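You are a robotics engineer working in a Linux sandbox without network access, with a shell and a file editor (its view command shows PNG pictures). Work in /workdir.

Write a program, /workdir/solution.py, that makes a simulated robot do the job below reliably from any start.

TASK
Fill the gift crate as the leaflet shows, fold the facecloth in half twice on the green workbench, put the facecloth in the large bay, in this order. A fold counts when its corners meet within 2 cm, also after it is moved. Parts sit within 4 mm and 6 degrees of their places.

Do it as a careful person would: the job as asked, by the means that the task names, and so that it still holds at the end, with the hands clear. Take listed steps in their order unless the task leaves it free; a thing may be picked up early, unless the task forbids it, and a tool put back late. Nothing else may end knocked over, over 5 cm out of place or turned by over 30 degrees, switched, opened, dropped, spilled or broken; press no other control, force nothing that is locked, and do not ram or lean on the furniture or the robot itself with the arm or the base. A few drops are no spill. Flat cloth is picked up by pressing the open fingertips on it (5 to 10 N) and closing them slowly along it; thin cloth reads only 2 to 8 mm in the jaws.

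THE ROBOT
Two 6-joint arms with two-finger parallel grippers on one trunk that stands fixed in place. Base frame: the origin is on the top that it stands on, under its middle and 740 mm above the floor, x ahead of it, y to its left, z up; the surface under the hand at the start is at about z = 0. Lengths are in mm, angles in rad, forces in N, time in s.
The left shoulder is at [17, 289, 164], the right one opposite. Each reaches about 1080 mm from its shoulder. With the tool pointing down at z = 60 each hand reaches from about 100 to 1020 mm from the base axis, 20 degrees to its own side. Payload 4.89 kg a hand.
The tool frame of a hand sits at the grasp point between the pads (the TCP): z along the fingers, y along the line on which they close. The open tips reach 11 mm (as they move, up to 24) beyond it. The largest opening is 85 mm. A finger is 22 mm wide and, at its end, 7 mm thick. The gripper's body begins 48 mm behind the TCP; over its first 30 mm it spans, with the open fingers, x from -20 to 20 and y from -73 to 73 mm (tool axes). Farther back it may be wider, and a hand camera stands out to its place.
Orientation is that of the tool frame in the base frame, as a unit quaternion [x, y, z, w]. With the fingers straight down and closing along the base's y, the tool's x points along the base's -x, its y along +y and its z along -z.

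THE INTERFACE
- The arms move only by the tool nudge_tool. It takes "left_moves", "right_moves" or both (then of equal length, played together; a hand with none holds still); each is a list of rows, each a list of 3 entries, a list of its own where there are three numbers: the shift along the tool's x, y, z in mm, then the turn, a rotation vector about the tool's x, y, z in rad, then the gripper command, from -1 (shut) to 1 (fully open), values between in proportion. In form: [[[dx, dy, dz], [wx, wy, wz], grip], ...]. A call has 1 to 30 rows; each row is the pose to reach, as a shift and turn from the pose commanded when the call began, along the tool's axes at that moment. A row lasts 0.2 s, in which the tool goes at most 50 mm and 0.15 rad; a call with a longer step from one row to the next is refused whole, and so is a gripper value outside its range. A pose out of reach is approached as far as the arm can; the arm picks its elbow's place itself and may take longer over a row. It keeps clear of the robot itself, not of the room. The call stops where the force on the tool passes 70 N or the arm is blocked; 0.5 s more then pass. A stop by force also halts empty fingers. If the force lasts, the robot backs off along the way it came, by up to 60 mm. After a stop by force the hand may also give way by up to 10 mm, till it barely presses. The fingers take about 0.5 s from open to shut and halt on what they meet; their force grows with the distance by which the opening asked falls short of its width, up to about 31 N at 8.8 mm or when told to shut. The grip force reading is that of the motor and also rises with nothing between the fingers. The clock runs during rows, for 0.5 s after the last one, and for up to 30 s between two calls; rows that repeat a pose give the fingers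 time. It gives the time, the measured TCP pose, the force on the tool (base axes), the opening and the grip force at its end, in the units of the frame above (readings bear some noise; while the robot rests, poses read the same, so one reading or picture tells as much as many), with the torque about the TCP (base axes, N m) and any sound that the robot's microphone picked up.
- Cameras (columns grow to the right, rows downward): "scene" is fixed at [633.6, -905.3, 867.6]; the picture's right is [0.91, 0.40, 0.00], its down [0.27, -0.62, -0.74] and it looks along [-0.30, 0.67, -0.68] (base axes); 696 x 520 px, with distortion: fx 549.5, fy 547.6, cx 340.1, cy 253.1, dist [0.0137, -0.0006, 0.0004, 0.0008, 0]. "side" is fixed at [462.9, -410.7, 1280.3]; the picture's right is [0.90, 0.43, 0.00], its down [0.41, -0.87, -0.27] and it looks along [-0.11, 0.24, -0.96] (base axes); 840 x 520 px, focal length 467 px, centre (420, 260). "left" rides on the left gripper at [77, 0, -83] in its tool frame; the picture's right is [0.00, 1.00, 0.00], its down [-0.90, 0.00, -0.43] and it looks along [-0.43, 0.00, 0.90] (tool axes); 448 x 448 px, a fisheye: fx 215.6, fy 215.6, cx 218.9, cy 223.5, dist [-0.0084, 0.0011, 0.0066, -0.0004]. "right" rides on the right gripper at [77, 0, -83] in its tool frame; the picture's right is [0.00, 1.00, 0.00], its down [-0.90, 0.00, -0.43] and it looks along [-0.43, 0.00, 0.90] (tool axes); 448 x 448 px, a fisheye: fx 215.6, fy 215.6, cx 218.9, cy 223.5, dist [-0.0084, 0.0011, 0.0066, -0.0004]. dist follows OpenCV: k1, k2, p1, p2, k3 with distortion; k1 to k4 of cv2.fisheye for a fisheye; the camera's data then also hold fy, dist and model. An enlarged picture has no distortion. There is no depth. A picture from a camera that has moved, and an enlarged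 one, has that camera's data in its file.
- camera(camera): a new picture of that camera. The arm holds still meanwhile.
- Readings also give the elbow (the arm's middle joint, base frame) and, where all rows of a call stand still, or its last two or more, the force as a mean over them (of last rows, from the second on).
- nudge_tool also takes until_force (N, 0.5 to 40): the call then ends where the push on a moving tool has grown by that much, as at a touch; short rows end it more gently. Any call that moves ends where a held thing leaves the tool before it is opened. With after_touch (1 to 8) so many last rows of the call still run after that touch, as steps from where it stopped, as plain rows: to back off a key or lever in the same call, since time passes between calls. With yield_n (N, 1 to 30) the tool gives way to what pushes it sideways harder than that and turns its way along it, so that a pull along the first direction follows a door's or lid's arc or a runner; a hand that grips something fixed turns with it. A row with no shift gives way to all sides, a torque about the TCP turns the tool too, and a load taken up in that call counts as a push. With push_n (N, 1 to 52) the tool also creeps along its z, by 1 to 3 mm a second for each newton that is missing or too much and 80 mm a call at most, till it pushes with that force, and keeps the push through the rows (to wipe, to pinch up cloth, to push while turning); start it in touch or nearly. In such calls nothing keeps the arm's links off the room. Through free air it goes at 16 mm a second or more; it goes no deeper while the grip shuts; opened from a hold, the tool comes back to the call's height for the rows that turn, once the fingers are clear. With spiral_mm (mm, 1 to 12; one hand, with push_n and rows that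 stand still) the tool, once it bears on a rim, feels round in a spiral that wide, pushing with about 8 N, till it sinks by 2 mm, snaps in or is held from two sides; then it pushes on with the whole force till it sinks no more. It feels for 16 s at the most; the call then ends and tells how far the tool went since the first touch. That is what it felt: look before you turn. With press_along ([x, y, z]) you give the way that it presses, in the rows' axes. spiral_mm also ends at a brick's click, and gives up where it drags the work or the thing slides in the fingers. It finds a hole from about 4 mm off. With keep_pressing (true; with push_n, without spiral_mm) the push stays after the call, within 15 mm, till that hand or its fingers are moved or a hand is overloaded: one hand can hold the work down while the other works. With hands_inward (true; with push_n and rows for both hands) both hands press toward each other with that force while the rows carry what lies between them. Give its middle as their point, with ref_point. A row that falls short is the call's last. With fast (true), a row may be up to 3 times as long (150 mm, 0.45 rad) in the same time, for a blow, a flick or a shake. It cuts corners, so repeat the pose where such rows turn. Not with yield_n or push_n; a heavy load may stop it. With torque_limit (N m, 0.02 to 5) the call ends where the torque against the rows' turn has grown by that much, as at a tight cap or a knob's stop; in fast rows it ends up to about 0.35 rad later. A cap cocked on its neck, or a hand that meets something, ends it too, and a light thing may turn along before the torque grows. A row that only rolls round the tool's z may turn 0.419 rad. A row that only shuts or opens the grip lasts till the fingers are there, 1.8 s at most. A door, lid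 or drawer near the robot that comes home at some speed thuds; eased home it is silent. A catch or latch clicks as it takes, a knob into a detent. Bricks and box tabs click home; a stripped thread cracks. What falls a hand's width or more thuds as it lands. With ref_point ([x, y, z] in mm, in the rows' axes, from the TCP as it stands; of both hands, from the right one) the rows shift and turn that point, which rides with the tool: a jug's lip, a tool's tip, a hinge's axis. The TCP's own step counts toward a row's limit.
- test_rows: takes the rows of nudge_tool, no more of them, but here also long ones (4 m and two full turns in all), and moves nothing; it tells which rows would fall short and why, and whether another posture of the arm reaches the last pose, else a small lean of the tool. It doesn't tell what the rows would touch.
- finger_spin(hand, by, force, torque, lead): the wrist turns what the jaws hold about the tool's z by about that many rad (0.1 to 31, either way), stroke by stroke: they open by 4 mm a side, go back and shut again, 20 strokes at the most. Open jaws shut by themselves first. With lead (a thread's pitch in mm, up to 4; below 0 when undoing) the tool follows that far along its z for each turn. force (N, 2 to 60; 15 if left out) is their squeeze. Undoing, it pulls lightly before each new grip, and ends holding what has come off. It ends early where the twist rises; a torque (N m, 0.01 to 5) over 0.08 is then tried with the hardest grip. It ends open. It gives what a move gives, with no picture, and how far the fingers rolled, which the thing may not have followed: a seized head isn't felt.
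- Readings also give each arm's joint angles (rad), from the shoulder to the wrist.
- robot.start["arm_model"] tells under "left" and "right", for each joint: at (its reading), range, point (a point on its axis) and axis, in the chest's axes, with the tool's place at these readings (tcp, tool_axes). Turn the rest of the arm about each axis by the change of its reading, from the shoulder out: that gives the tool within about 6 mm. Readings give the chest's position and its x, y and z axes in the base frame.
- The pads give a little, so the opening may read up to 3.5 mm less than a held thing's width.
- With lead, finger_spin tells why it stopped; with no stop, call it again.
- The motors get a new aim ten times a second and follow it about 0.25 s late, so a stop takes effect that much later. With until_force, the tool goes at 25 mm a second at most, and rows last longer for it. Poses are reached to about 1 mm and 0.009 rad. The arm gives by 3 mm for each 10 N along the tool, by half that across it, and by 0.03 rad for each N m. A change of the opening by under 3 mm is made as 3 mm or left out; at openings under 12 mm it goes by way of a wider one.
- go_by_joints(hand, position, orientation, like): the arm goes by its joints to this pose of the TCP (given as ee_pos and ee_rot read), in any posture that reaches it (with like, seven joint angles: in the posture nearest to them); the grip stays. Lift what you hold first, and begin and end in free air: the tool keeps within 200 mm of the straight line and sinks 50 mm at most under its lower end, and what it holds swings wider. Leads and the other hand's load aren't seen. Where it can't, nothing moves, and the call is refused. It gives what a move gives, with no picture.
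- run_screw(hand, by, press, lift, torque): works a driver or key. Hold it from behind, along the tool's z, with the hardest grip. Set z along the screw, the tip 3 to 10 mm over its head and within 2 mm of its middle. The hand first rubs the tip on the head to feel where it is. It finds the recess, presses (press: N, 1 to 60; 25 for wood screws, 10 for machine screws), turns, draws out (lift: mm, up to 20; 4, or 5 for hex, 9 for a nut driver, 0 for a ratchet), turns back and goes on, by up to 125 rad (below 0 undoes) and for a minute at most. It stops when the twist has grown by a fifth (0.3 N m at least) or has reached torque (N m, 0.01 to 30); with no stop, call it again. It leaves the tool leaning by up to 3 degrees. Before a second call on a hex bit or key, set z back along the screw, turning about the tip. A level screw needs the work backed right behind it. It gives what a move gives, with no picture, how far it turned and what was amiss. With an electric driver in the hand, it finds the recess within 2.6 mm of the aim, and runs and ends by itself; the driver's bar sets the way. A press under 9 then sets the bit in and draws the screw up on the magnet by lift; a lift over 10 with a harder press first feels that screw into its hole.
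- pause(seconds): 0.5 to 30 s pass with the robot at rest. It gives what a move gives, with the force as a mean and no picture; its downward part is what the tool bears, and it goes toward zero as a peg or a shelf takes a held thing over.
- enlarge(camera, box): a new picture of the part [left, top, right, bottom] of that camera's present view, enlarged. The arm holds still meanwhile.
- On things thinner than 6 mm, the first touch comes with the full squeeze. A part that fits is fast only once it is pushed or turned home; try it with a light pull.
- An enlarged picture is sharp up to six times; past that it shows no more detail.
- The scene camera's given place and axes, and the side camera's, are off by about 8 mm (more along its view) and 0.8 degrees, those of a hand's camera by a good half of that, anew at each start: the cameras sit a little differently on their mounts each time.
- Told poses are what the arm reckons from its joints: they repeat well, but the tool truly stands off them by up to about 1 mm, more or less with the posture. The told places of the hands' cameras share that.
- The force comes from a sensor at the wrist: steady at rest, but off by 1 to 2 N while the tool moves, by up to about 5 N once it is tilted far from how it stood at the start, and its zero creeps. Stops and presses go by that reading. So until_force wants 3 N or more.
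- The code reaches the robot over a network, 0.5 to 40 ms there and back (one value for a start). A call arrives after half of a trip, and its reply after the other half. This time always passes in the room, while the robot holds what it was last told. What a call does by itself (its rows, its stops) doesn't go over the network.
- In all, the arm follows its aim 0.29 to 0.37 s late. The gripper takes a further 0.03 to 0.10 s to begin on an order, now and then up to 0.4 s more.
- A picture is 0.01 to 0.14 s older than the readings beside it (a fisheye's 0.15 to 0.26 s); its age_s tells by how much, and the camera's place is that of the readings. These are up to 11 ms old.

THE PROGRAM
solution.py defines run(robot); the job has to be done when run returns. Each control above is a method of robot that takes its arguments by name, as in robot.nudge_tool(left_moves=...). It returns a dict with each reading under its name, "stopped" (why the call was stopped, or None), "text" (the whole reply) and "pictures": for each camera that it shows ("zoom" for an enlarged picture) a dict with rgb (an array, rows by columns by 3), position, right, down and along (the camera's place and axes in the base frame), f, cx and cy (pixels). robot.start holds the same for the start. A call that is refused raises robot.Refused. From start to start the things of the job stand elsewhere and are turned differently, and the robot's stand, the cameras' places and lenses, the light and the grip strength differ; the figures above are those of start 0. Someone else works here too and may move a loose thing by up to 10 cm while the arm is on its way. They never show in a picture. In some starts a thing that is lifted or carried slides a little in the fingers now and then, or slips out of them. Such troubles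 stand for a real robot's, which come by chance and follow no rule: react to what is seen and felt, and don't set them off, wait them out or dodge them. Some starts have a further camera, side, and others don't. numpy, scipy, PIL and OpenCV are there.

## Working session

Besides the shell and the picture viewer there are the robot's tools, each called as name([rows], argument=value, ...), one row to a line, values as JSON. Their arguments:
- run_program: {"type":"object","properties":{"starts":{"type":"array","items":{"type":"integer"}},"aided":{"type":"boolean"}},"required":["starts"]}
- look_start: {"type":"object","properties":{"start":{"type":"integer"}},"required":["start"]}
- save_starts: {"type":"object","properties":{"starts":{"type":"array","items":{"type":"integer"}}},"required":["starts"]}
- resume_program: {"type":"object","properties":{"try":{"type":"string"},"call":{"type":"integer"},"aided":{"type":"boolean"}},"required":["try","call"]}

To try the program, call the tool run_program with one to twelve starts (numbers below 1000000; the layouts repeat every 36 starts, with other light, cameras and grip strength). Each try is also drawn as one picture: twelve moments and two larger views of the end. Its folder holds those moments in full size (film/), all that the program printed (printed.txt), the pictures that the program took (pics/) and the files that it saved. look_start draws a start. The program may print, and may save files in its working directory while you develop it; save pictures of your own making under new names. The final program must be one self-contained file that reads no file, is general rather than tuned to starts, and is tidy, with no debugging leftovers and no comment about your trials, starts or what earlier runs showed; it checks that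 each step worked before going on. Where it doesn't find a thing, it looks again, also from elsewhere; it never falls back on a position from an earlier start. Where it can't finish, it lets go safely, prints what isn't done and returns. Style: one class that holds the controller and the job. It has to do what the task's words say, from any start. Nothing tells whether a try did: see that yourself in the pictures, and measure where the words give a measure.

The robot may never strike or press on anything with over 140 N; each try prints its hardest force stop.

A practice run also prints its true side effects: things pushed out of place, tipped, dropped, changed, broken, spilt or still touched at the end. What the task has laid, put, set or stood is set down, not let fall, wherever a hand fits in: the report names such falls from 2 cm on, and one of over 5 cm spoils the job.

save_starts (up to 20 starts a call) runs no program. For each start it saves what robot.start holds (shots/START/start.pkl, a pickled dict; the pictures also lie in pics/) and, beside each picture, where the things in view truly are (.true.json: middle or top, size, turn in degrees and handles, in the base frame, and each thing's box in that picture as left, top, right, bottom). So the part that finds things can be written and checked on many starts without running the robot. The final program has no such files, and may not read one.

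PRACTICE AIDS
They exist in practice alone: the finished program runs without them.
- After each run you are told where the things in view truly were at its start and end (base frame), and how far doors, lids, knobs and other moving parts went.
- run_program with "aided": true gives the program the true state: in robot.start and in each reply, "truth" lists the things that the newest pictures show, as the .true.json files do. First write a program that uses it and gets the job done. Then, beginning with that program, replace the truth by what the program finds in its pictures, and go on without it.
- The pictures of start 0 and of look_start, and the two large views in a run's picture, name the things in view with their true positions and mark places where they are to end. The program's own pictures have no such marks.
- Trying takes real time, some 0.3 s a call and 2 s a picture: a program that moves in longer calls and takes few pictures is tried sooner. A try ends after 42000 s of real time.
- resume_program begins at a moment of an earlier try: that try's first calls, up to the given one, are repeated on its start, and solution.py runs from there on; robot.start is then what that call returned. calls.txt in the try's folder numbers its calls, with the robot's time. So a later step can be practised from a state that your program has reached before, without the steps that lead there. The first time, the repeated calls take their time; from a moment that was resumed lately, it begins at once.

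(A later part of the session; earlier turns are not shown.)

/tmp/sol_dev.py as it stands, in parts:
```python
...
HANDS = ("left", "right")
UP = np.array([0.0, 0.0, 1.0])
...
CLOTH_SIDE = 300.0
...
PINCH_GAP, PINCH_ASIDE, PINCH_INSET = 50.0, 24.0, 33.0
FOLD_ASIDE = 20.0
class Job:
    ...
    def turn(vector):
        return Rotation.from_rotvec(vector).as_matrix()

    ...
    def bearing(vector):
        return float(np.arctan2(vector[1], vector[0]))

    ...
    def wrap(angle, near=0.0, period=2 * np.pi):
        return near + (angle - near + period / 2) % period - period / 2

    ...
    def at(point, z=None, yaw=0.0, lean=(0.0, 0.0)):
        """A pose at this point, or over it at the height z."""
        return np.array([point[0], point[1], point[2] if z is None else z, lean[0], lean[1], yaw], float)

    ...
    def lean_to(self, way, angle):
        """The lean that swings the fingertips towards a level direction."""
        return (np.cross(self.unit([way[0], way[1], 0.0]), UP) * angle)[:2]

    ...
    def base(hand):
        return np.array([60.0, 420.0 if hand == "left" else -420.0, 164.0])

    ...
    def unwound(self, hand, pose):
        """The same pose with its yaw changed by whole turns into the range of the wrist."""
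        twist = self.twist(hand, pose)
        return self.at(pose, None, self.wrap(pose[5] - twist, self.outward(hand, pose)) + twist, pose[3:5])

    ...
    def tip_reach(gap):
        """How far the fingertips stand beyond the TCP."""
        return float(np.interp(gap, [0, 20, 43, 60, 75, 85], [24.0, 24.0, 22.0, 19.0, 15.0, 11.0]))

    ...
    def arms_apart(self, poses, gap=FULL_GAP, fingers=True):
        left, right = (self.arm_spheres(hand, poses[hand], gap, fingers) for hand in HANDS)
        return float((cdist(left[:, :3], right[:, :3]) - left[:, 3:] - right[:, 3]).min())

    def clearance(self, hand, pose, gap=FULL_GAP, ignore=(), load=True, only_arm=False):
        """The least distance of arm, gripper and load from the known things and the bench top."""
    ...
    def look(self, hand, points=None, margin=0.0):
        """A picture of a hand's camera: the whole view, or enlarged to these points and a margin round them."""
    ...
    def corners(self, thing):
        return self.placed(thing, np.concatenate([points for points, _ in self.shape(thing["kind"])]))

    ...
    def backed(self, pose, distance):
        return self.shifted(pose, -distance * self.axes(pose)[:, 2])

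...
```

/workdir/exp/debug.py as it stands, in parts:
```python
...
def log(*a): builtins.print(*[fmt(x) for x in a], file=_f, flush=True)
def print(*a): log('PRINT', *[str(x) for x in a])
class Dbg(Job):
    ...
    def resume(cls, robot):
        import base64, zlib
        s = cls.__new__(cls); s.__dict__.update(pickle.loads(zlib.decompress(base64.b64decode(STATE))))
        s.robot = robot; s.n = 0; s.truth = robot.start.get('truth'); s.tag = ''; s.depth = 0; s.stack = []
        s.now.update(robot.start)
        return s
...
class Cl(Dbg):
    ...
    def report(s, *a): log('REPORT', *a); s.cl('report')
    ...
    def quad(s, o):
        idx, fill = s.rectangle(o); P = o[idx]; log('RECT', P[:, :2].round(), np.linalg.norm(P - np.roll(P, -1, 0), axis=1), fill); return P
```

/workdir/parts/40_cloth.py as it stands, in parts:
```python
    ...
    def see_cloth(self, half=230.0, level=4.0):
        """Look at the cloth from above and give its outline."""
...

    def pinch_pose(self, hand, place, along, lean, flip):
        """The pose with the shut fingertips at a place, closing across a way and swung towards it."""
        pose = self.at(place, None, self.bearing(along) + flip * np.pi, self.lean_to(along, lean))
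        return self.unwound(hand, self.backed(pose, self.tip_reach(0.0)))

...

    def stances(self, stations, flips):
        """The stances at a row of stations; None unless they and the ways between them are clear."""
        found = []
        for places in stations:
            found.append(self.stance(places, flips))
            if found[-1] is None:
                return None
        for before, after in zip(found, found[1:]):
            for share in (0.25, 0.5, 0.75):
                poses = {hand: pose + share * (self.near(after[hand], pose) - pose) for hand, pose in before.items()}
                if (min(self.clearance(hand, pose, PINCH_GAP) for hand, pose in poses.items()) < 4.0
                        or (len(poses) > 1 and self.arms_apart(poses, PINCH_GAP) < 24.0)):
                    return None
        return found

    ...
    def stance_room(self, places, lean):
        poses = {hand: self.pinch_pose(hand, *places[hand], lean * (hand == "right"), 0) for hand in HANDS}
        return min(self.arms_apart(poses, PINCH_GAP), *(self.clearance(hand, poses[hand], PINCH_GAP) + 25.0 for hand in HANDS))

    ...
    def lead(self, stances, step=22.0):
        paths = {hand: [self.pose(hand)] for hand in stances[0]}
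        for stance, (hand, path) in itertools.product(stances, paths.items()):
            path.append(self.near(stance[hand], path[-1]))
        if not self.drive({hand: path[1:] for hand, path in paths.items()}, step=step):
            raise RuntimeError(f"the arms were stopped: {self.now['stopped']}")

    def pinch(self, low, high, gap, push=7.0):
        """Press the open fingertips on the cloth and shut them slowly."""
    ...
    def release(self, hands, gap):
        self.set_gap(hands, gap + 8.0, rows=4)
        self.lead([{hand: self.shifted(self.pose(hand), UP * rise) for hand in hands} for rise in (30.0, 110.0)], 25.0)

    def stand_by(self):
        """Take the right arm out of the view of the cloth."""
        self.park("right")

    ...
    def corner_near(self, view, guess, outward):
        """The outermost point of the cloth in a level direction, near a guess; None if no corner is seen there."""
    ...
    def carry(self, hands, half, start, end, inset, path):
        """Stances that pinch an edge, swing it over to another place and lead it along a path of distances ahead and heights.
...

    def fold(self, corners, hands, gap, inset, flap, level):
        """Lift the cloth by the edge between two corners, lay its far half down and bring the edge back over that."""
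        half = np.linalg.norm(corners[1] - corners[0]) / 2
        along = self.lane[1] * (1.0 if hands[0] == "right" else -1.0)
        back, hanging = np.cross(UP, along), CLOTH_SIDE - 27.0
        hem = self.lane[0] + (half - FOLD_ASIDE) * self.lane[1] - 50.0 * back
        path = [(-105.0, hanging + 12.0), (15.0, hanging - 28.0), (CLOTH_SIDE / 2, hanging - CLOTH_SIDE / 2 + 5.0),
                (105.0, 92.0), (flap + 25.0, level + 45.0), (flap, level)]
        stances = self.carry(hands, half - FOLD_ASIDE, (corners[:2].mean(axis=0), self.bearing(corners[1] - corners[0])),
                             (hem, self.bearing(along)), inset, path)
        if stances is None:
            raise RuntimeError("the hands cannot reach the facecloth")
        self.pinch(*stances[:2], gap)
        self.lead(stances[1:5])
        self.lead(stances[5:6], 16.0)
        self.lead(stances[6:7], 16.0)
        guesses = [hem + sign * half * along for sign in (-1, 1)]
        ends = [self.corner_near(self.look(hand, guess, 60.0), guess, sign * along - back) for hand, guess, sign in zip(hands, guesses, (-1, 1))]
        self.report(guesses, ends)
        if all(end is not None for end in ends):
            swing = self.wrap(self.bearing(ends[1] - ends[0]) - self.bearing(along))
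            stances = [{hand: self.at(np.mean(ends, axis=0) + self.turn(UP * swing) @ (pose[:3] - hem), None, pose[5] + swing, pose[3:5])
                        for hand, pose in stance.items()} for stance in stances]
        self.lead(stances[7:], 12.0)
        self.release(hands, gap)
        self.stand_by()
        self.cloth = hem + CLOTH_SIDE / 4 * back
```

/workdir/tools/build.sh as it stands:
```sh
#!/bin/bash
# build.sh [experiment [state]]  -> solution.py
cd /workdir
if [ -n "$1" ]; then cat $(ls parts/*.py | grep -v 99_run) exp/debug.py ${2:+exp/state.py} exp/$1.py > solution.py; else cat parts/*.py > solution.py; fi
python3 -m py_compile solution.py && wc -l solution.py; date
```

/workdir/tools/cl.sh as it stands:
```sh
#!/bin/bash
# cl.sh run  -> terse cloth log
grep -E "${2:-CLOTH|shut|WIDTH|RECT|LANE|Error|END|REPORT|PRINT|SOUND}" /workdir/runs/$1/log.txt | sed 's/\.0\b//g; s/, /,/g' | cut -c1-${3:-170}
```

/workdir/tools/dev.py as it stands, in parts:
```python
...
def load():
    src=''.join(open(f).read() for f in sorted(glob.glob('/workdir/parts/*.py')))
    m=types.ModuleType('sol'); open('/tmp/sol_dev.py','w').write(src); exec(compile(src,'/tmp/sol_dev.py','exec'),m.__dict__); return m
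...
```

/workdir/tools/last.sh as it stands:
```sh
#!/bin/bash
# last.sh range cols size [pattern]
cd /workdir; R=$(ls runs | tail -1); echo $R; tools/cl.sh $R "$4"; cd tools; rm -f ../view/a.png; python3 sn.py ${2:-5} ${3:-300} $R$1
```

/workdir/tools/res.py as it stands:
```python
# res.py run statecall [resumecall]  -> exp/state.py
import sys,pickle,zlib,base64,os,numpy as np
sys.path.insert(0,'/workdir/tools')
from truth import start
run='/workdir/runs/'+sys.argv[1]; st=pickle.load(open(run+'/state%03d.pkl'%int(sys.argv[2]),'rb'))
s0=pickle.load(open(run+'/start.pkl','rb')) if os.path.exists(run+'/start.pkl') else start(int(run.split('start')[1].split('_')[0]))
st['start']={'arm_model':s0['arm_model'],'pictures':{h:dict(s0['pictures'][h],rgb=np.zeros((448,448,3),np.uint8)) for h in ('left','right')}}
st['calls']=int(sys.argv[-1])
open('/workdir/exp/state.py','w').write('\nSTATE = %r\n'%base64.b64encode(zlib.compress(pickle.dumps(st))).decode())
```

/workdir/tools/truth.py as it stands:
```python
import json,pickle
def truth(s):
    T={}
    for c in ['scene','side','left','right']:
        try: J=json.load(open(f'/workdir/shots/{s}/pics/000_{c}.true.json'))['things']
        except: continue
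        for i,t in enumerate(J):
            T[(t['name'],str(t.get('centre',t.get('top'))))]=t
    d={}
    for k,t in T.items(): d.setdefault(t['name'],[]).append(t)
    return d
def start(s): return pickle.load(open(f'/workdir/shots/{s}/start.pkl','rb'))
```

```bash
cd /workdir && python3 - <<'E'
import re
p='parts/40_cloth.py'; s=open(p).read()
a=s.index("    def pinch_pose("); b=s.index("    def stances(")
s=s[:a]+'''    def pinch_pose(self, hand, place, along, lean, flip=0):
        """The pose with the shut fingertips at a place, closing across a way."""
        return self.unwound(hand, self.backed(self.at(place, None, self.bearing(along) + flip * np.pi, lean), self.tip_reach(0.0)))

    def leans(self, hand, place, along):
        """The leans that a hand may take, the least first: on the bench only such as keep its fingertips level."""
        ways = [along, -along] + [place - self.base(hand)] * bool(place[2] > 50.0)
        return [np.zeros(2)] + [self.lean_to(way, angle) for angle in (0.15, 0.3, 0.45, 0.6) for way in ways]

    def stance(self, places, flips):
        """Poses of the hands for these places and ways, leant as little as will do; None if no lean helps."""
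        options = []
        for hand, (place, along) in places.items():
            poses = [self.pinch_pose(hand, place, along, lean, flips[hand]) for lean in self.leans(hand, place, along)]
            options.append([pose for pose in poses if self.clearance(hand, pose, PINCH_GAP) > 10.0])
            if not options[-1]:
                return None
        for poses in sorted(itertools.product(*options), key=lambda poses: sum(pose[3:5] @ pose[3:5] for pose in poses)):
            if len(poses) < 2 or self.arms_apart(dict(zip(places, poses)), PINCH_GAP) > 32.0:
                return dict(zip(places, poses))
        return None

'''+s[b:]
s=s.replace('''self.pinch_pose(hand, *places[hand], lean * (hand == "right"), 0)''','''self.pinch_pose(hand, *places[hand], self.lean_to(places[hand][1], lean * (hand == "right")))''')
a=s.index("    def fold(")
s=s[:a]+'''    def fold(self, corners, gap, inset, flap, level):
        """Lift the cloth by the edge between two corners, lay its far half down and bring the edge back over that."""
        half, hanging = np.linalg.norm(corners[1] - corners[0]) / 2, CLOTH_SIDE - 27.0
        middle, back, along = self.lane
        hem = middle - FOLD_ASIDE * back
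        path = [(-20.0, hanging + 30.0), (25.0, hanging - 15.0), (CLOTH_SIDE / 2, hanging - CLOTH_SIDE / 2 + 5.0),
                (105.0, 92.0), (flap + 25.0, level + 45.0), (flap, level)]
        stances = self.carry(HANDS, half - FOLD_ASIDE, (corners[:2].mean(axis=0), self.bearing(corners[1] - corners[0])),
                             (hem, self.bearing(along)), inset, path)
        if stances is None:
            raise RuntimeError("the hands cannot reach the facecloth")
        self.pinch(*stances[:2], gap)
        self.lead(stances[1:5])
        self.lead(stances[5:7], 16.0)
        guesses = [hem + sign * half * along for sign in (-1, 1)]
        ends = [self.corner_near(self.look(hand, guess, 60.0), guess, sign * along - back) for hand, guess, sign in zip(HANDS, guesses, (-1, 1))]
        self.report(guesses, ends)
        if all(end is not None for end in ends):
            swing = self.wrap(self.bearing(ends[1] - ends[0]) - self.bearing(along))
            stances = [{hand: self.at(np.mean(ends, axis=0) + self.turn(UP * swing) @ (pose[:3] - hem), None, pose[5] + swing, pose[3:5])
                        for hand, pose in stance.items()} for stance in stances]
        self.lead(stances[7:], 12.0)
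        self.release(HANDS, gap)
        self.stand_by()
        self.cloth = hem + CLOTH_SIDE / 4 * back
'''
open(p,'w').write(s)
E
cat > exp/c6.py <<'E'

def run(robot):
    s = Cl.resume(robot); s.snaps = True
    try:
        P = s.quad(s.see_cloth()); s.half = 230
        k = np.argmin([(P[i] + P[(i + 1) % 4]) @ s.lane[1] for i in range(4)]); P = np.roll(P, -k, 0)
        s.fold(P, 28.0, 19.0, 17.0, 13.0)
        s.quad(s.see_cloth())
    except Exception: log(traceback.format_exc())
    log('END', s.calls, s.now['time_s'])
E
cp exp/state.py exp/state_020_90.py; python3 tools/res.py 017_start1 68; tools/build.sh c6 state; grep -n "def backed" -A4 parts/*.py
```

```text
1826 solution.py
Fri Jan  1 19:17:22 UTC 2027
parts/35_parts.py:34:    def backed(self, pose, distance):
parts/35_parts.py-35-        return self.shifted(pose, -distance * self.axes(pose)[:, 2])
parts/35_parts.py-36-
parts/35_parts.py-37-    def plan_pick(self, name, hands=HANDS[::-1]):
parts/35_parts.py-38-        """The best hand, grip and opening for a loose part, and how much room they leave."""
```

resume_program(try="017_start1", call=68, aided=true)

```text
start 1: the program ran to its end; ended at 230 s after 24 calls; force stops 0; side effects: none; picture: runs/024_start1/film.png
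truly, at the start (base frame, mm): pine gift crate middle [558.0, 6.0, 20.0], turned 95.0 degrees; long divider middle [550.0, -183.0, 26.0], turned 180.0 degrees; short divider middle [649.0, -240.0, 26.0], turned 90.0 degrees; short divider middle [583.0, -240.0, 26.0], turned 90.0 degrees; short divider middle [517.0, -240.0, 26.0], turned 90.0 degrees; short divider middle [451.0, -240.0, 26.0], turned 90.0 degrees; pink serum bottle middle [649.0, -472.0, 42.0], turned 16.0 degrees; teal toner flask middle [743.0, -223.0, 48.0], turned -59.0 degrees; orange sun lotion bottle middle [569.0, -469.0, 20.0], turned 175.0 degrees; purple night cream jar middle [413.0, -454.0, 28.0], turned -86.0 degrees; blue cleanser bottle middle [600.0, -310.0, 47.0], turned -180.0 degrees; facecloth middle [524.0, 361.0, 23.0], its own corners [[501.0, 292.0, 3.0], [581.0, 358.0, 3.0], [535.0, 511.0, 3.0], [458.0, 282.0, 3.0]], 30% lying open; green workbench top [350.0, 80.0, 0.0], turned 90.0 degrees; large bay top [585.0, 8.0, 5.0], turned 95.0 degrees; board of gift parts middle [550.0, -280.0, 8.0], turned 90.0 degrees; gift set leaflet middle [236.0, -42.0, 133.0], turned 76.0 degrees
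truly, at the end (base frame, mm): pine gift crate middle [558.0, 6.0, 20.0], turned 95.0 degrees; long divider middle [550.0, -183.0, 26.0], turned 180.0 degrees; short divider middle [649.0, -240.0, 26.0], turned 90.0 degrees; short divider middle [583.0, -240.0, 26.0], turned 90.0 degrees; short divider middle [517.0, -240.0, 26.0], turned 90.0 degrees; short divider middle [451.0, -240.0, 26.0], turned 90.0 degrees; pink serum bottle middle [649.0, -472.0, 42.0], turned 16.0 degrees; teal toner flask middle [743.0, -223.0, 48.0], turned -59.0 degrees; orange sun lotion bottle middle [569.0, -469.0, 20.0], turned 175.0 degrees; purple night cream jar middle [413.0, -454.0, 28.0], turned -86.0 degrees; blue cleanser bottle middle [600.0, -310.0, 47.0], turned -180.0 degrees; facecloth middle [450.0, 308.0, 9.0], its own corners [[548.0, 210.0, 15.0], [569.0, 229.0, 3.0], [301.0, 338.0, 3.0], [298.0, 303.0, 19.0]], 45% lying open; green workbench top [350.0, 80.0, 0.0], turned 90.0 degrees; large bay top [585.0, 8.0, 5.0], turned 95.0 degrees; board of gift parts middle [550.0, -280.0, 8.0], turned 90.0 degrees
```

```bash
cd /workdir; tools/last.sh :0:12 4 380 "CLOTH|shut|RECT|Error|END|REPORT|lead"
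```

```text
024_start1
CLOTH see v1 call 70 t 173.5 [[558,202,6],[673,466,4],[413,586,3],[296,313,3]] 0.98 14
RECT [[414,590],[297,318],[558,206],[672,470]] [296.69,283.86,287.35,284.87] 0.97
  lead 74 [323.4,328,41.9,0,0.01,-0.4] [0,0.4,-0.2] 27.6 [547.1,231.7,42.1,0,-0,2.74] [-0.3,-0.3,-0.1] 27.6
 shut [323.7,327.4,27.2,-0,-0,-0.4] 8.9 [-1.8,0.1,8.7] [547.6,231.6,27.9,0,-0,2.74] 7.9 [0.2,0.7,7.4]
  lead 78 [310.9,285.9,324.3,-0,-0,-0.4] [0.2,1.1,-0.9] 8.4 [535.9,190.7,323.6,0,-0,2.74] [-0.2,-0.2,-0.7] 7.9
CLOTH snap lead v1 call 79 t 202.1 [[551,164,291],[564,203,42],[287,288,45],[287,280,291]] 0.15 310
  lead 80 [378.9,442.7,152.7,0,0,-0.4] [0.4,0.1,0] 8.4 [596.9,338.9,149.6,0.37,-0.26,2.74] [0.3,-0.5,-0.5] 2.4
CLOTH snap lead v1 call 81 t 206.1 [[624,336,99],[578,238,3],[302,337,3],[355,437,119]] 0.55 139
REPORT [[301.49,311.92,0],[562.94,201.38,0]] [[296.11,314.54,0],[568.44,209.01,0]]
CLOTH report v3 call 83 t 206.1 [[624,336,99],[578,238,3],[302,337,3],[355,437,119]] 0.55 139
  lead 84 [324.5,321.7,37.8,-0,0,-0.37] [0.1,0.3,1.4] 8.4 [552.9,234.4,40.6,0.01,-0.01,2.77] [1,1.5,5.7] 2.4
CLOTH snap lead v3 call 85 t 210.2 [[548,214,16],[569,231,2],[301,338,3],[301,315,16]] 0.43 24
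CLOTH snap open v3 call 87 t 218.1 [[548,210,12],[569,229,3],[301,337,3],[298,302,11]] 0.45 31
  lead 88 [323.9,321.3,147,-0,0,-0.37] [-0.1,0.6,-0.7] 36 [552.8,233.9,146.6,0,-0,2.77] [0.2,-0.2,-0.6] 36
CLOTH see v4 call 92 t 230 [[548,210,15],[569,229,3],[301,338,3],[298,303,19]] 0.45 31
RECT [[295,302],[562,200],[617,312],[338,425]] [286.1,124.3,300.47,130.53] 0.94
END 92 230
```

View /workdir/view/a.png

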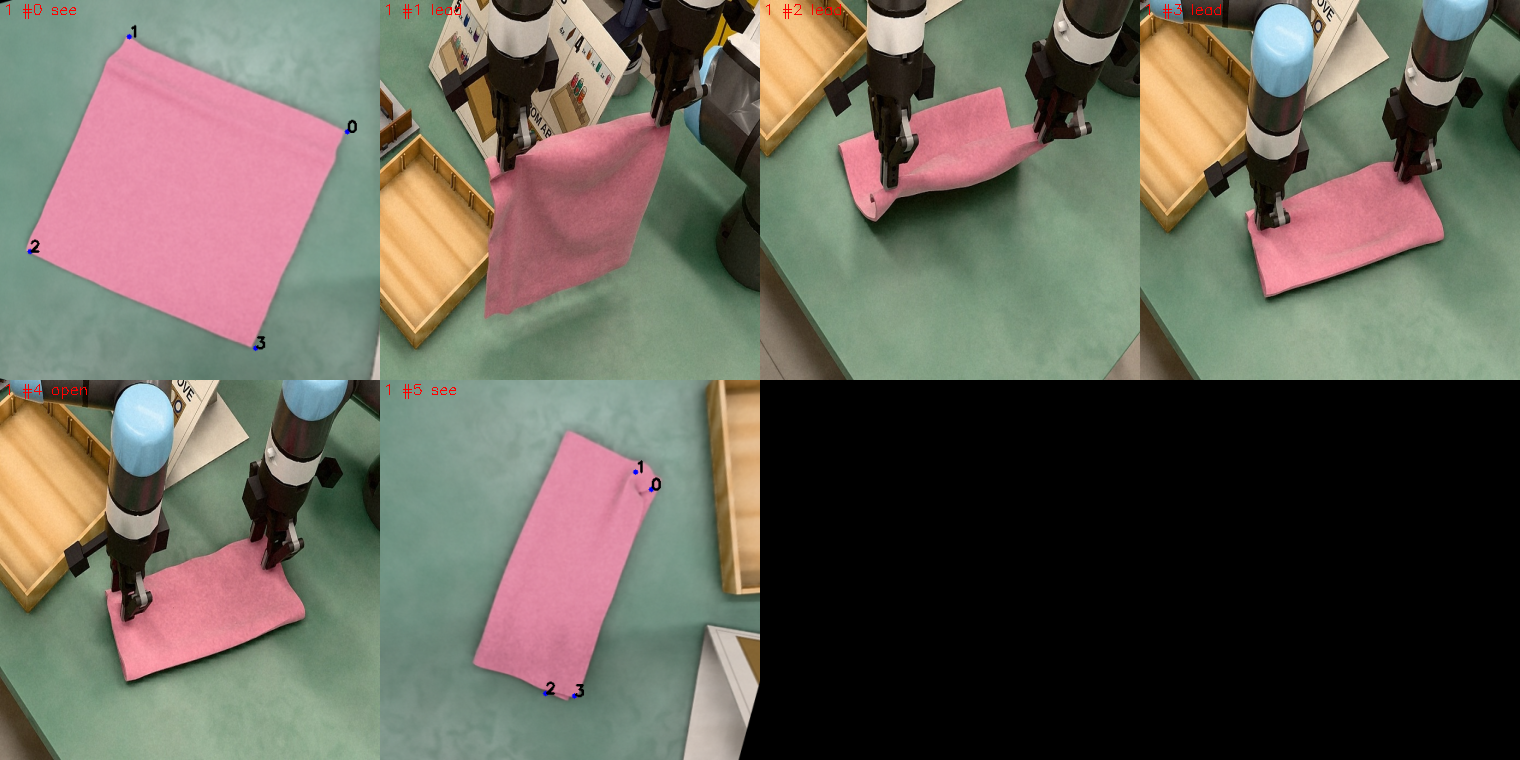

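```bash
cd /workdir && ls runs/024_start1 runs/024_start1/pics && cat tools/dev.py tools/mont.py && python3 - <<'E'
import pickle,cv2,numpy as np
ims=[]
for n in (2,3,4):
    v=pickle.load(open('/workdir/runs/024_start1/v%03d.pkl'%n,'rb')); im=v['rgb'][:,:,::-1]; print(im.shape)
    ims.append(cv2.resize(im,(520,520)))
cv2.imwrite('/workdir/view/a.png',np.hstack(ims))
E
```

```text
runs/024_start1:
calls.txt
film
film.png
log.txt
pics
printed.txt
snap03_lead.jpg
snap04_lead.jpg
snap05_lead.jpg
snap06_open.jpg
solution.py
state070.pkl
state092.pkl
v001.pkl
v002.pkl
v003.pkl
v004.pkl

runs/024_start1/pics:
093_zoom.json
093_zoom.png
095_zoom.json
095_zoom.png
106_zoom.json
106_zoom.png
108_zoom.json
108_zoom.png
109_zoom.json
109_zoom.png
110_zoom.json
110_zoom.png
113_zoom.json
113_zoom.png
115_zoom.json
115_zoom.png
121_zoom.json
121_zoom.png
import sys,pickle,glob,types,numpy as np,cv2
sys.path.insert(0,'/workdir/tools')
from truth import *
from mont import montage
np.set_printoptions(precision=2,suppress=True,linewidth=170)
def load():
    src=''.join(open(f).read() for f in sorted(glob.glob('/workdir/parts/*.py')))
    m=types.ModuleType('sol'); open('/tmp/sol_dev.py','w').write(src); exec(compile(src,'/tmp/sol_dev.py','exec'),m.__dict__); return m
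S=load()
class Fake:
    def __init__(s,n): s.start=start(n)
def job(n=0): return S.Job(Fake(n))
def views(run): return [pickle.load(open(f,'rb')) for f in sorted(glob.glob(run+'/v*.pkl'))]
def bgr(v): return np.ascontiguousarray(v['rgb'][:,:,::-1])
def tr(v,name):
    T=v['truth']['things'] if isinstance(v['truth'],dict) else v['truth']
    return [t for t in T if t['name']==name]
def tthing(j,t):
    n=t['name']; a=np.radians(t['yaw']); c=np.array(t['centre'],float); Rz=lambda a:j.turn([0,0,a])
    if 'crate' in n: return j.thing('crate',c*[1,1,0],Rz(a-np.pi/2))
    if 'leaflet' in n: return j.thing('leaflet',c*[1,1,0],Rz(a-np.pi/2))
    if 'divider' in n: return j.thing(n.split()[0],c,Rz(a)@j.turn([np.radians(t['tilt']) if t['tilt']>30 else 0,0,0]))
    return j.thing(n.split()[0],c,np.eye(3))
def draw(j,v,things,im=None,k=1):
    im=cv2.resize(bgr(v),None,fx=k,fy=k,interpolation=cv2.INTER_CUBIC) if im is None else im
    for t in things:
        for P,c in j.shape(t['kind']):
            own,n=j.silhouette(v,t,P)
            for p in j.project(v,j.placed(t,own)): cv2.circle(im,tuple(((p+.5)*k*16-8).astype(int).tolist()),12,(0,0,255) if t['support']>0.5 else (255,0,255),-1,cv2.LINE_AA,4)
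    return im
def calibrated(s,run):
    j=job(s); V=views(run); T=pickle.load(open(run+'/truth.pkl','rb')); out={}
    for h in ('left','right'):
        j.balance(j.as_view(start(s)['pictures'][h],h))
        W=[v for v in V if v['camera']==h and v['tag']=='crate']
        if W: out[h]=j.fit(tthing(j,[t for t in T if 'crate' in t['name']][0]),W,14,S.SLACK_LEVEL,h)
    return j,V,T,out
import sys, cv2, numpy as np
def montage(ims, cols, out, scale=1.0, labels=None):
    h=max(i.shape[0] for i in ims); w=max(i.shape[1] for i in ims)
    rows=(len(ims)+cols-1)//cols
    M=np.zeros((rows*h,cols*w,3),np.uint8)
    for k,i in enumerate(ims):
        i=i.copy()
        if labels: cv2.putText(i,str(labels[k]),(5,22),0,0.7,(0,0,255),2)
        M[k//cols*h:k//cols*h+i.shape[0],k%cols*w:k%cols*w+i.shape[1]]=i
    if scale!=1: M=cv2.resize(M,None,fx=scale,fy=scale,interpolation=cv2.INTER_AREA if scale<1 else cv2.INTER_CUBIC)
    cv2.imwrite(out,M)
if __name__=='__main__':
    out=sys.argv[1]; cols=int(sys.argv[2]); sc=float(sys.argv[3]); fs=sys.argv[4:]
    montage([cv2.imread(f) for f in fs],cols,out,sc,[f.split('/')[-1][:-4] if 'shots' not in f else f.split('/')[1] for f in fs])
(448, 448, 3)
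(448, 448, 3)
(448, 448, 3)
```

View /workdir/view/a.png

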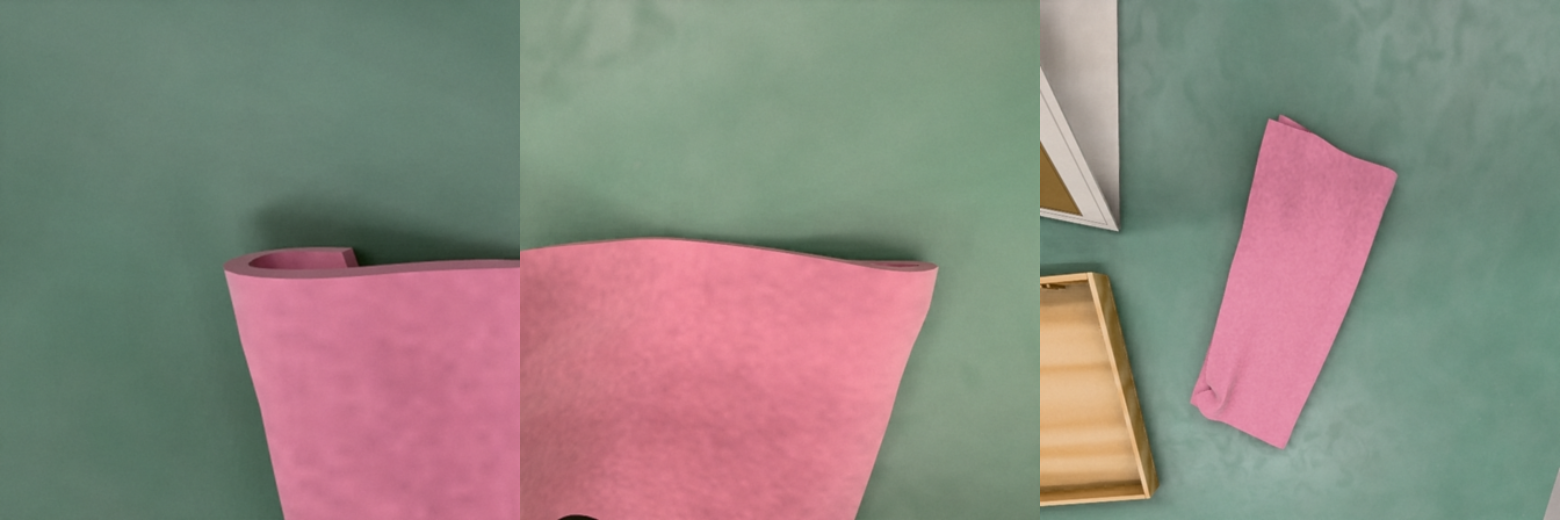

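```bash
cd /workdir && for r in 019_start1 022_start1 023_start1; do echo $r; tail -32 runs/$r/solution.py | grep -A40 "^def run" | grep -v "^$" | cut -c1-210 | head -24; tools/cl.sh $r "." 150 | grep -v "^ *lead\|^ *>" | head -44; done
```

```text
019_start1
def run(robot):
    s = Cl.resume(robot); s.snaps = False; s.half = 75
    try:
        s.park('right')
        def K(): return np.array(s.th('facecloth')[0]['own_corners'], float)
        s.snap('0')
        for n, (g, i, push) in enumerate(((40, 10, 7), (40, 2, 7), (40, -5, 7), (26, 18, 7), (50, 15, 7), (30, 8, 12))):
            k = K() * [1, 1, 0]; a, b, c = (2, 3, 1) if n % 2 == 0 else (1, 0, 2)
            along, inward = s.unit(k[b] - k[a]), s.unit(k[c] - k[a])
            place = k[a] + 20 * along + i * inward
            low = s.pinch_pose('left', place, along, 0, 0)
            s.travel('left', s.shifted(low, UP * 70), gap=g); s.lead([{'left': s.shifted(low, UP * 18)}])
            s.move('left', s.shifted(s.pose('left'), -UP * 30), step=4.0, until_force=4.0)
            s.set_gap('left', 0.0, rows=5, shift=inward * g / 2, push_n=push)
            p = s.pose('left'); s.lead([{'left': s.shifted(p, UP * 60 + inward * 15)}], 16); s.snap('up')
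            rel = lambda: ((K()[a] - s.pose('left')[:3] + UP * 24) @ np.c_[along, inward, UP]).round()
            log('VAR', g, i, push, 'gap', s.opening('left'), 'corner', rel())
            s.lead([{'left': s.shifted(p, UP * 4)}], 12); s.set_gap('left', 50, rows=4); s.snap('open'); log('VAR   open', rel(), s.th('facecloth')[0]['top_z'])
            s.lead([{'left': s.shifted(p, UP * 70)}])
    except Exception: log(traceback.format_exc())
    log('END', s.calls, s.now['time_s'])
CLOTH snap 0 v0 call 69 t 172.4 [[558,202,6],[673,466,4],[413,586,3],[296,313,3]] 0.98 14
 STOP 72  the force on the tool changed by as much as was a [414.5,564.2,25.5,0,-0.01,-1.98] [-0.6,0.5,2.1]
 shut [432,555.3,26.7,0,0,-1.98] 4.1 [-2.8,1.5,6.5]
CLOTH snap up v0 call 75 t 182.6 [[558,202,5],[674,467,4],[452,567,61],[298,334,3]] 0.92 74
VAR 40 10 7 gap 4.1 corner [-19,-2,1]
CLOTH snap open v0 call 78 t 186.7 [[558,202,5],[674,467,4],[418,587,3],[296,328,3]] 0.97 11
VAR   open [-24,-26,-3] 11
 STOP 82  the force on the tool changed by as much as was a [664.2,449.8,25.6,-0,0.01,-1.98] [-0.9,1,2.4]
 shut [647.7,458.8,27.7,-0,0,-1.98] 7.9 [1.8,-0.7,6.8]
CLOTH snap up v0 call 85 t 197.1 [[563,203,4],[639,481,65],[417,588,3],[296,328,3]] 0.93 65
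VAR 40 2 7 gap 2.9 corner [-17,1,5]
CLOTH snap open v0 call 88 t 202.1 [[562,202,3],[677,471,9],[417,588,3],[296,328,3]] 0.99 9
VAR   open [-23,-21,-2] 9
 STOP 92  the force on the tool changed by as much as was a [404.6,572,25.5,-0,-0,-2.01] [-0.7,0.6,3]
 shut [422.3,564.4,27.7,0,-0,-2.01] 7.9 [-1.8,1.2,6.4]
CLOTH snap up v0 call 95 t 212.4 [[562,202,3],[677,472,9],[443,573,58],[296,327,3]] 0.96 62
VAR 40 -5 7 gap 1.2 corner [-17,0,-3]
CLOTH snap open v0 call 98 t 215.9 [[562,202,3],[677,472,9],[419,590,8],[296,327,3]] 1 11
VAR   open [-22,-14,0] 11
 STOP 102  the force on the tool changed by as much as was a [652.4,461.1,27.6,0,-0,-1.97] [-0.4,0.3,2.4]
 shut [641.8,466.8,27.5,-0,-0.01,-1.97] 4.1 [2.1,-0.5,5.7]
CLOTH snap up v0 call 105 t 225.8 [[573,214,3],[648,481,58],[416,592,8],[299,323,3]] 0.96 69
VAR 26 18 7 gap 3.1 corner [-16,-16,-3]
CLOTH snap open v0 call 108 t 229.9 [[572,213,3],[680,478,3],[416,592,8],[299,323,3]] 0.99 11
VAR   open [-25,-30,-5] 11
 STOP 112  the force on the tool changed by as much as was a [421.4,568.1,24.3,-0,-0,-1.98] [-0.7,0.6,2.5]
 shut [444.5,558.2,27.2,0,0,-1.98] 3.6 [-2.8,2.5,8.5]
CLOTH snap up v0 call 115 t 240.7 [[568,212,3],[679,481,3],[466,570,71],[302,340,3]] 0.9 73
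VAR 50 15 7 gap 2.9 corner [-20,-0,11]
CLOTH snap open v0 call 118 t 244.8 [[568,212,3],[679,481,3],[467,579,13],[300,337,3]] 0.94 18
VAR   open [-28,13,5] 18
 STOP 122  the force on the tool changed by as much as was a [664.3,466,27.2,-0,-0,-1.97] [-0.7,0.3,2.5]
 shut [652.6,472.5,27,-0,-0.01,-1.97] 0 [2.5,-1.2,10.1]
CLOTH snap up v0 call 125 t 254.8 [[570,213,3],[682,482,3],[429,597,3],[300,332,3]] 0.99 12
VAR 30 8 12 gap 0 corner [-21,-39,-55]
CLOTH snap open v0 call 128 t 258.3 [[572,214,3],[660,497,3],[429,597,3],[300,332,3]] 0.97 16
VAR   open [-25,3,-4] 16
END 129 259.7
022_start1
def run(robot):
    s = Cl.resume(robot); s.snaps = False; s.half = 80
    try:
        s.park('right')
        def K(): return np.array(s.th('facecloth')[0]['own_corners'], float)
        s.snap('0')
        for n, (g, i, push, aside) in enumerate(((50, 33, 7, 22), (44, 8, 7, 22), (46, 30, 12, 22), (50, 15, 7, 22), (60, 38, 7, 22), (40, 2, 7, 22), (44, 29, 4, 22))):
            k = K() * [1, 1, 0]; inward = s.unit(k[0] - k[1]); along = np.cross(UP, inward); along *= np.sign(along @ s.lane[2])
            place = (k[1] + k[2]) / 2 + aside * along + i * inward
            low = s.pinch_pose('left', place, along, 0, 0 if n else 0)
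            s.travel('left', s.shifted(low, UP * 80), gap=g); s.lead([{'left': s.shifted(low, UP * 22)}])
            s.move('left', s.shifted(s.pose('left'), -UP * 34), step=4.0, until_force=4.0)
            p = s.pose('left'); d = s.tool('left')[1].T @ inward * g / 2
            rows = []
            for t in (.2, .4, .6, .8, 1, 1, 1, 1):
                s.gap['left'] = g * (1 - t); rows.append(s.row('left', d * t))
            s.call('nudge_tool', left_moves=rows, push_n=push); g0 = s.opening('left')
            p = s.pose('left'); s.lead([{'left': s.shifted(p, UP * 80 + inward * 20)}], 16); s.snap('up')
            rel = lambda: str(((K()[1:3] - s.pose('left')[:3] + UP * 24) @ np.c_[along, inward, UP]).round().astype(int).tolist())
            log('VAR', g, i, push, 'z', p[2], 'gap', g0, s.opening('left'), 'corner', rel())
            s.lead([{'left': s.shifted(p, UP * 4)}], 12); s.set_gap('left', g + 8, rows=4); s.snap('open'); log('VAR   open', rel(), s.th('facecloth')[0]['top_z'])
            s.lead([{'left': s.shifted(p, UP * 80)}])
    except Exception: log(traceback.format_exc())
    log('END', s.calls, s.now['time_s'])
CLOTH snap 0 v0 call 91 t 218.9 [[355,284,5],[478,552,3],[482,542,9],[360,277,8]] 0.53 16
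 STOP 94  the force on the tool changed by as much as was a [486.5,508.3,28.2,0,-0,-0.43] [-0.7,-0.2,2.4]
CLOTH snap up v0 call 97 t 230.7 [[355,290,5],[451,489,59],[448,480,82],[359,283,8]] 0.41 105
VAR 50 33 7 z 31.5 gap 7.9 7.7 corner [[-24,-13,-26],[-23,-3,-3]]
CLOTH snap open v0 call 100 t 239.8 [[355,290,5],[470,548,5],[467,534,10],[359,283,8]] 0.51 26
VAR   open [[-32,-53,-6],[-28,-39,-2]] 26
 STOP 104  the force on the tool changed by as much as was a [486.6,525.8,28.3,-0,0.01,-0.42] [-0.5,1.1,2.2]
CLOTH snap up v0 call 107 t 250.4 [[355,289,5],[452,497,90],[461,493,104],[359,283,8]] 0.44 104
VAR 44 8 7 z 30 gap 4.8 4.8 corner [[-20,-2,7],[-10,-2,21]]
CLOTH snap open v0 call 110 t 255.3 [[355,290,5],[464,542,22],[471,528,32],[359,283,8]] 0.5 32
VAR   open [[-28,-27,12],[-16,-17,22]] 32
 STOP 114  the force on the tool changed by as much as was a [472.4,508.4,28.5,-0.01,-0,-0.37] [-0.8,0.2,3.1]
CLOTH snap up v0 call 117 t 265.8 [[355,288,5],[431,491,63],[445,479,78],[360,281,8]] 0.4 103
VAR 46 30 12 z 31.2 gap 7.9 7.7 corner [[-33,-11,-19],[-15,-5,-4]]
CLOTH snap open v0 call 120 t 270.5 [[355,288,5],[457,542,3],[462,524,8],[360,281,8]] 0.47 36
VAR   open [[-26,-46,-8],[-15,-32,-3]] 36
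 STOP 124  the force on the tool changed by as much as was a [475.6,510.8,27.3,-0.01,0,-0.38] [0,0.8,2.1]
CLOTH snap up v0 call 127 t 281 [[355,287,5],[436,495,69],[440,483,88],[360,281,8]] 0.4 110
VAR 50 15 7 z 31.2 gap 10.3 10.1 corner [[-30,-15,-16],[-22,-5,3]]
CLOTH snap open v0 call 130 t 285.3 [[355,287,5],[453,534,3],[449,523,17],[360,281,8]] 0.46 38
VAR   open [[-29,-38,-8],[-28,-26,6]] 38
 STOP 134  the force on the tool changed by as much as was a [456.8,490.1,25.1,-0,-0,-0.37] [0,0,3.5]
CLOTH snap up v0 call 137 t 296.7 [[355,287,5],[423,462,68],[420,457,83],[360,280,8]] 0.37 114
VAR 60 38 7 z 29.9 gap 10.8 10.3 corner [[-21,-11,-14],[-22,-6,0]]
CLOTH snap open v0 call 140 t 301.4 [[356,286,5],[439,484,3],[426,485,7],[360,280,8]] 0.43 42
VAR   open [[-15,-17,-7],[-27,-13,-3]] 42
 STOP 144  the force on the tool changed by as much as was a [455.2,494.9,34.4,-0,0,-0.38] [-0.6,1.6,2.8]
CLOTH snap up v0 call 147 t 311.6 [[356,286,5],[434,483,62],[415,481,89],[360,280,8]] 0.38 110
VAR 40 2 7 z 34.3 gap 6 6 corner [[-15,-21,-26],[-32,-12,1]]
CLOTH snap open v0 call 150 t 315.3 [[356,286,5],[439,497,3],[419,498,6],[360,280,8]] 0.43 38
VAR   open [[-16,-16,-12],[-35,-9,-9]] 38
 STOP 154  the force on the tool changed by as much as was a [439.2,469.9,31.5,-0,-0,-0.37] [-1,0.5,3.5]
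CLOTH snap up v0 call 157 t 325.6 [[356,286,5],[408,451,66],[398,460,84],[360,280,8]] 0.36 110
VAR 44 29 4 z 35.1 gap 10.3 9.1 corner [[-23,-13,-23],[-35,-17,-5]]
CLOTH snap open v0 call 160 t 330.8 [[356,286,5],[427,464,3],[404,486,12],[360,280,8]] 0.41 41
VAR   open [[-10,-9,-14],[-39,-21,-5]] 41
END 161 332.4
023_start1
def run(robot):
    s = Cl.resume(robot); s.snaps = False; s.half = 150
    try:
        s.park('right')
        P = s.quad(s.see_cloth())
        k = np.argmax([(P[i] + P[(i + 1) % 4]) @ s.lane[1] for i in range(4)]); P = np.roll(P, -k, 0)
        a, b = P[:2].mean(0), P[2:].mean(0); inward = s.unit(b - a); along = s.unit(P[1] - P[0]); g, i = 44, 8
        low = s.pinch_pose('left', a + i * inward, along, 0, 0)
        s.travel('left', s.shifted(low, UP * 80), gap=g); s.lead([{'left': s.shifted(low, UP * 22)}])
        s.move('left', s.shifted(s.pose('left'), -UP * 34), step=4.0, until_force=4.0)
        d = s.tool('left')[1].T @ inward * g / 2; rows = []
        for t in (.2, .4, .6, .8, 1, 1, 1, 1):
            s.gap['left'] = g * (1 - t); rows.append(s.row('left', d * t))
        s.call('nudge_tool', left_moves=rows, push_n=7); s.snaps = True
        def at(u, z, lean): return {'left': s.backed(s.at(a + u * inward + z * UP, None, low[5], s.lean_to(-inward, lean)), 24)}
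        s.lead([at(35, 30, 0), at(70, 80, 0)], 16); s.lead([at(110, 105, 0), at(150, 115, .1)], 16); s.lead([at(200, 100, .3), at(245, 65, .5)], 16); s.lead([at(275, 32, .6)], 12)
        s.set_gap('left', 30, rows=4); s.snaps = False
        s.lead([at(295, 45, .6), at(310, 120, .4)])
        s.quad(s.see_cloth())
    except Exception: log(traceback.format_exc())
    log('END', s.calls, s.now['time_s'])
CLOTH see v1 call 92 t 220.1 [[355,284,5],[478,552,3],[482,542,9],[360,277,8]] 0.53 16
RECT [[357,285],[485,222],[616,495],[482,554]] [143.14,302.73,147.42,296.34] 0.97
 STOP 96  the force on the tool changed by as much as was a [545.8,517.3,27.8,-0.01,0.01,2.73] [-0.1,1.5,2.4]
CLOTH snap lead v1 call 99 t 237.1 [[359,290,5],[481,556,3],[460,505,80],[363,283,8]] 0.49 92
CLOTH snap lead v1 call 101 t 239.1 [[359,290,5],[432,505,15],[414,395,112],[363,283,8]] 0.4 130
CLOTH snap lead v1 call 103 t 241.4 [[359,290,5],[400,449,3],[375,315,51],[363,283,8]] 0.35 79
Traceback (most recent call last):
  File "solution.py",line 1831,in run
    s.lead([at(35,30,0),at(70,80,0)],16); s.lead([at(110,105,0),at(150,115,.1)],16); s.lead([at(200,100,.3),at(245,65,.5)],16); s.lead([at(275,32,.6)]
                                                                                                                                                  ~~~~
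  File "solution.py",line 1805,in lead
    super().lead(stances,step); log('  lead',s.calls,*[x for h in stances[0] for x in (s.pose(h),s.now[h + '_force'],s.opening(h))])
    ~~~~~~~~~~~~^^^^^^^^^^^^^^^
  File "solution.py",line 1603,in lead
    raise RuntimeError(f"the arms were stopped: {self.now['stopped']}")
RuntimeError: the arms were stopped: it cannot get there
END 104 242.8
```

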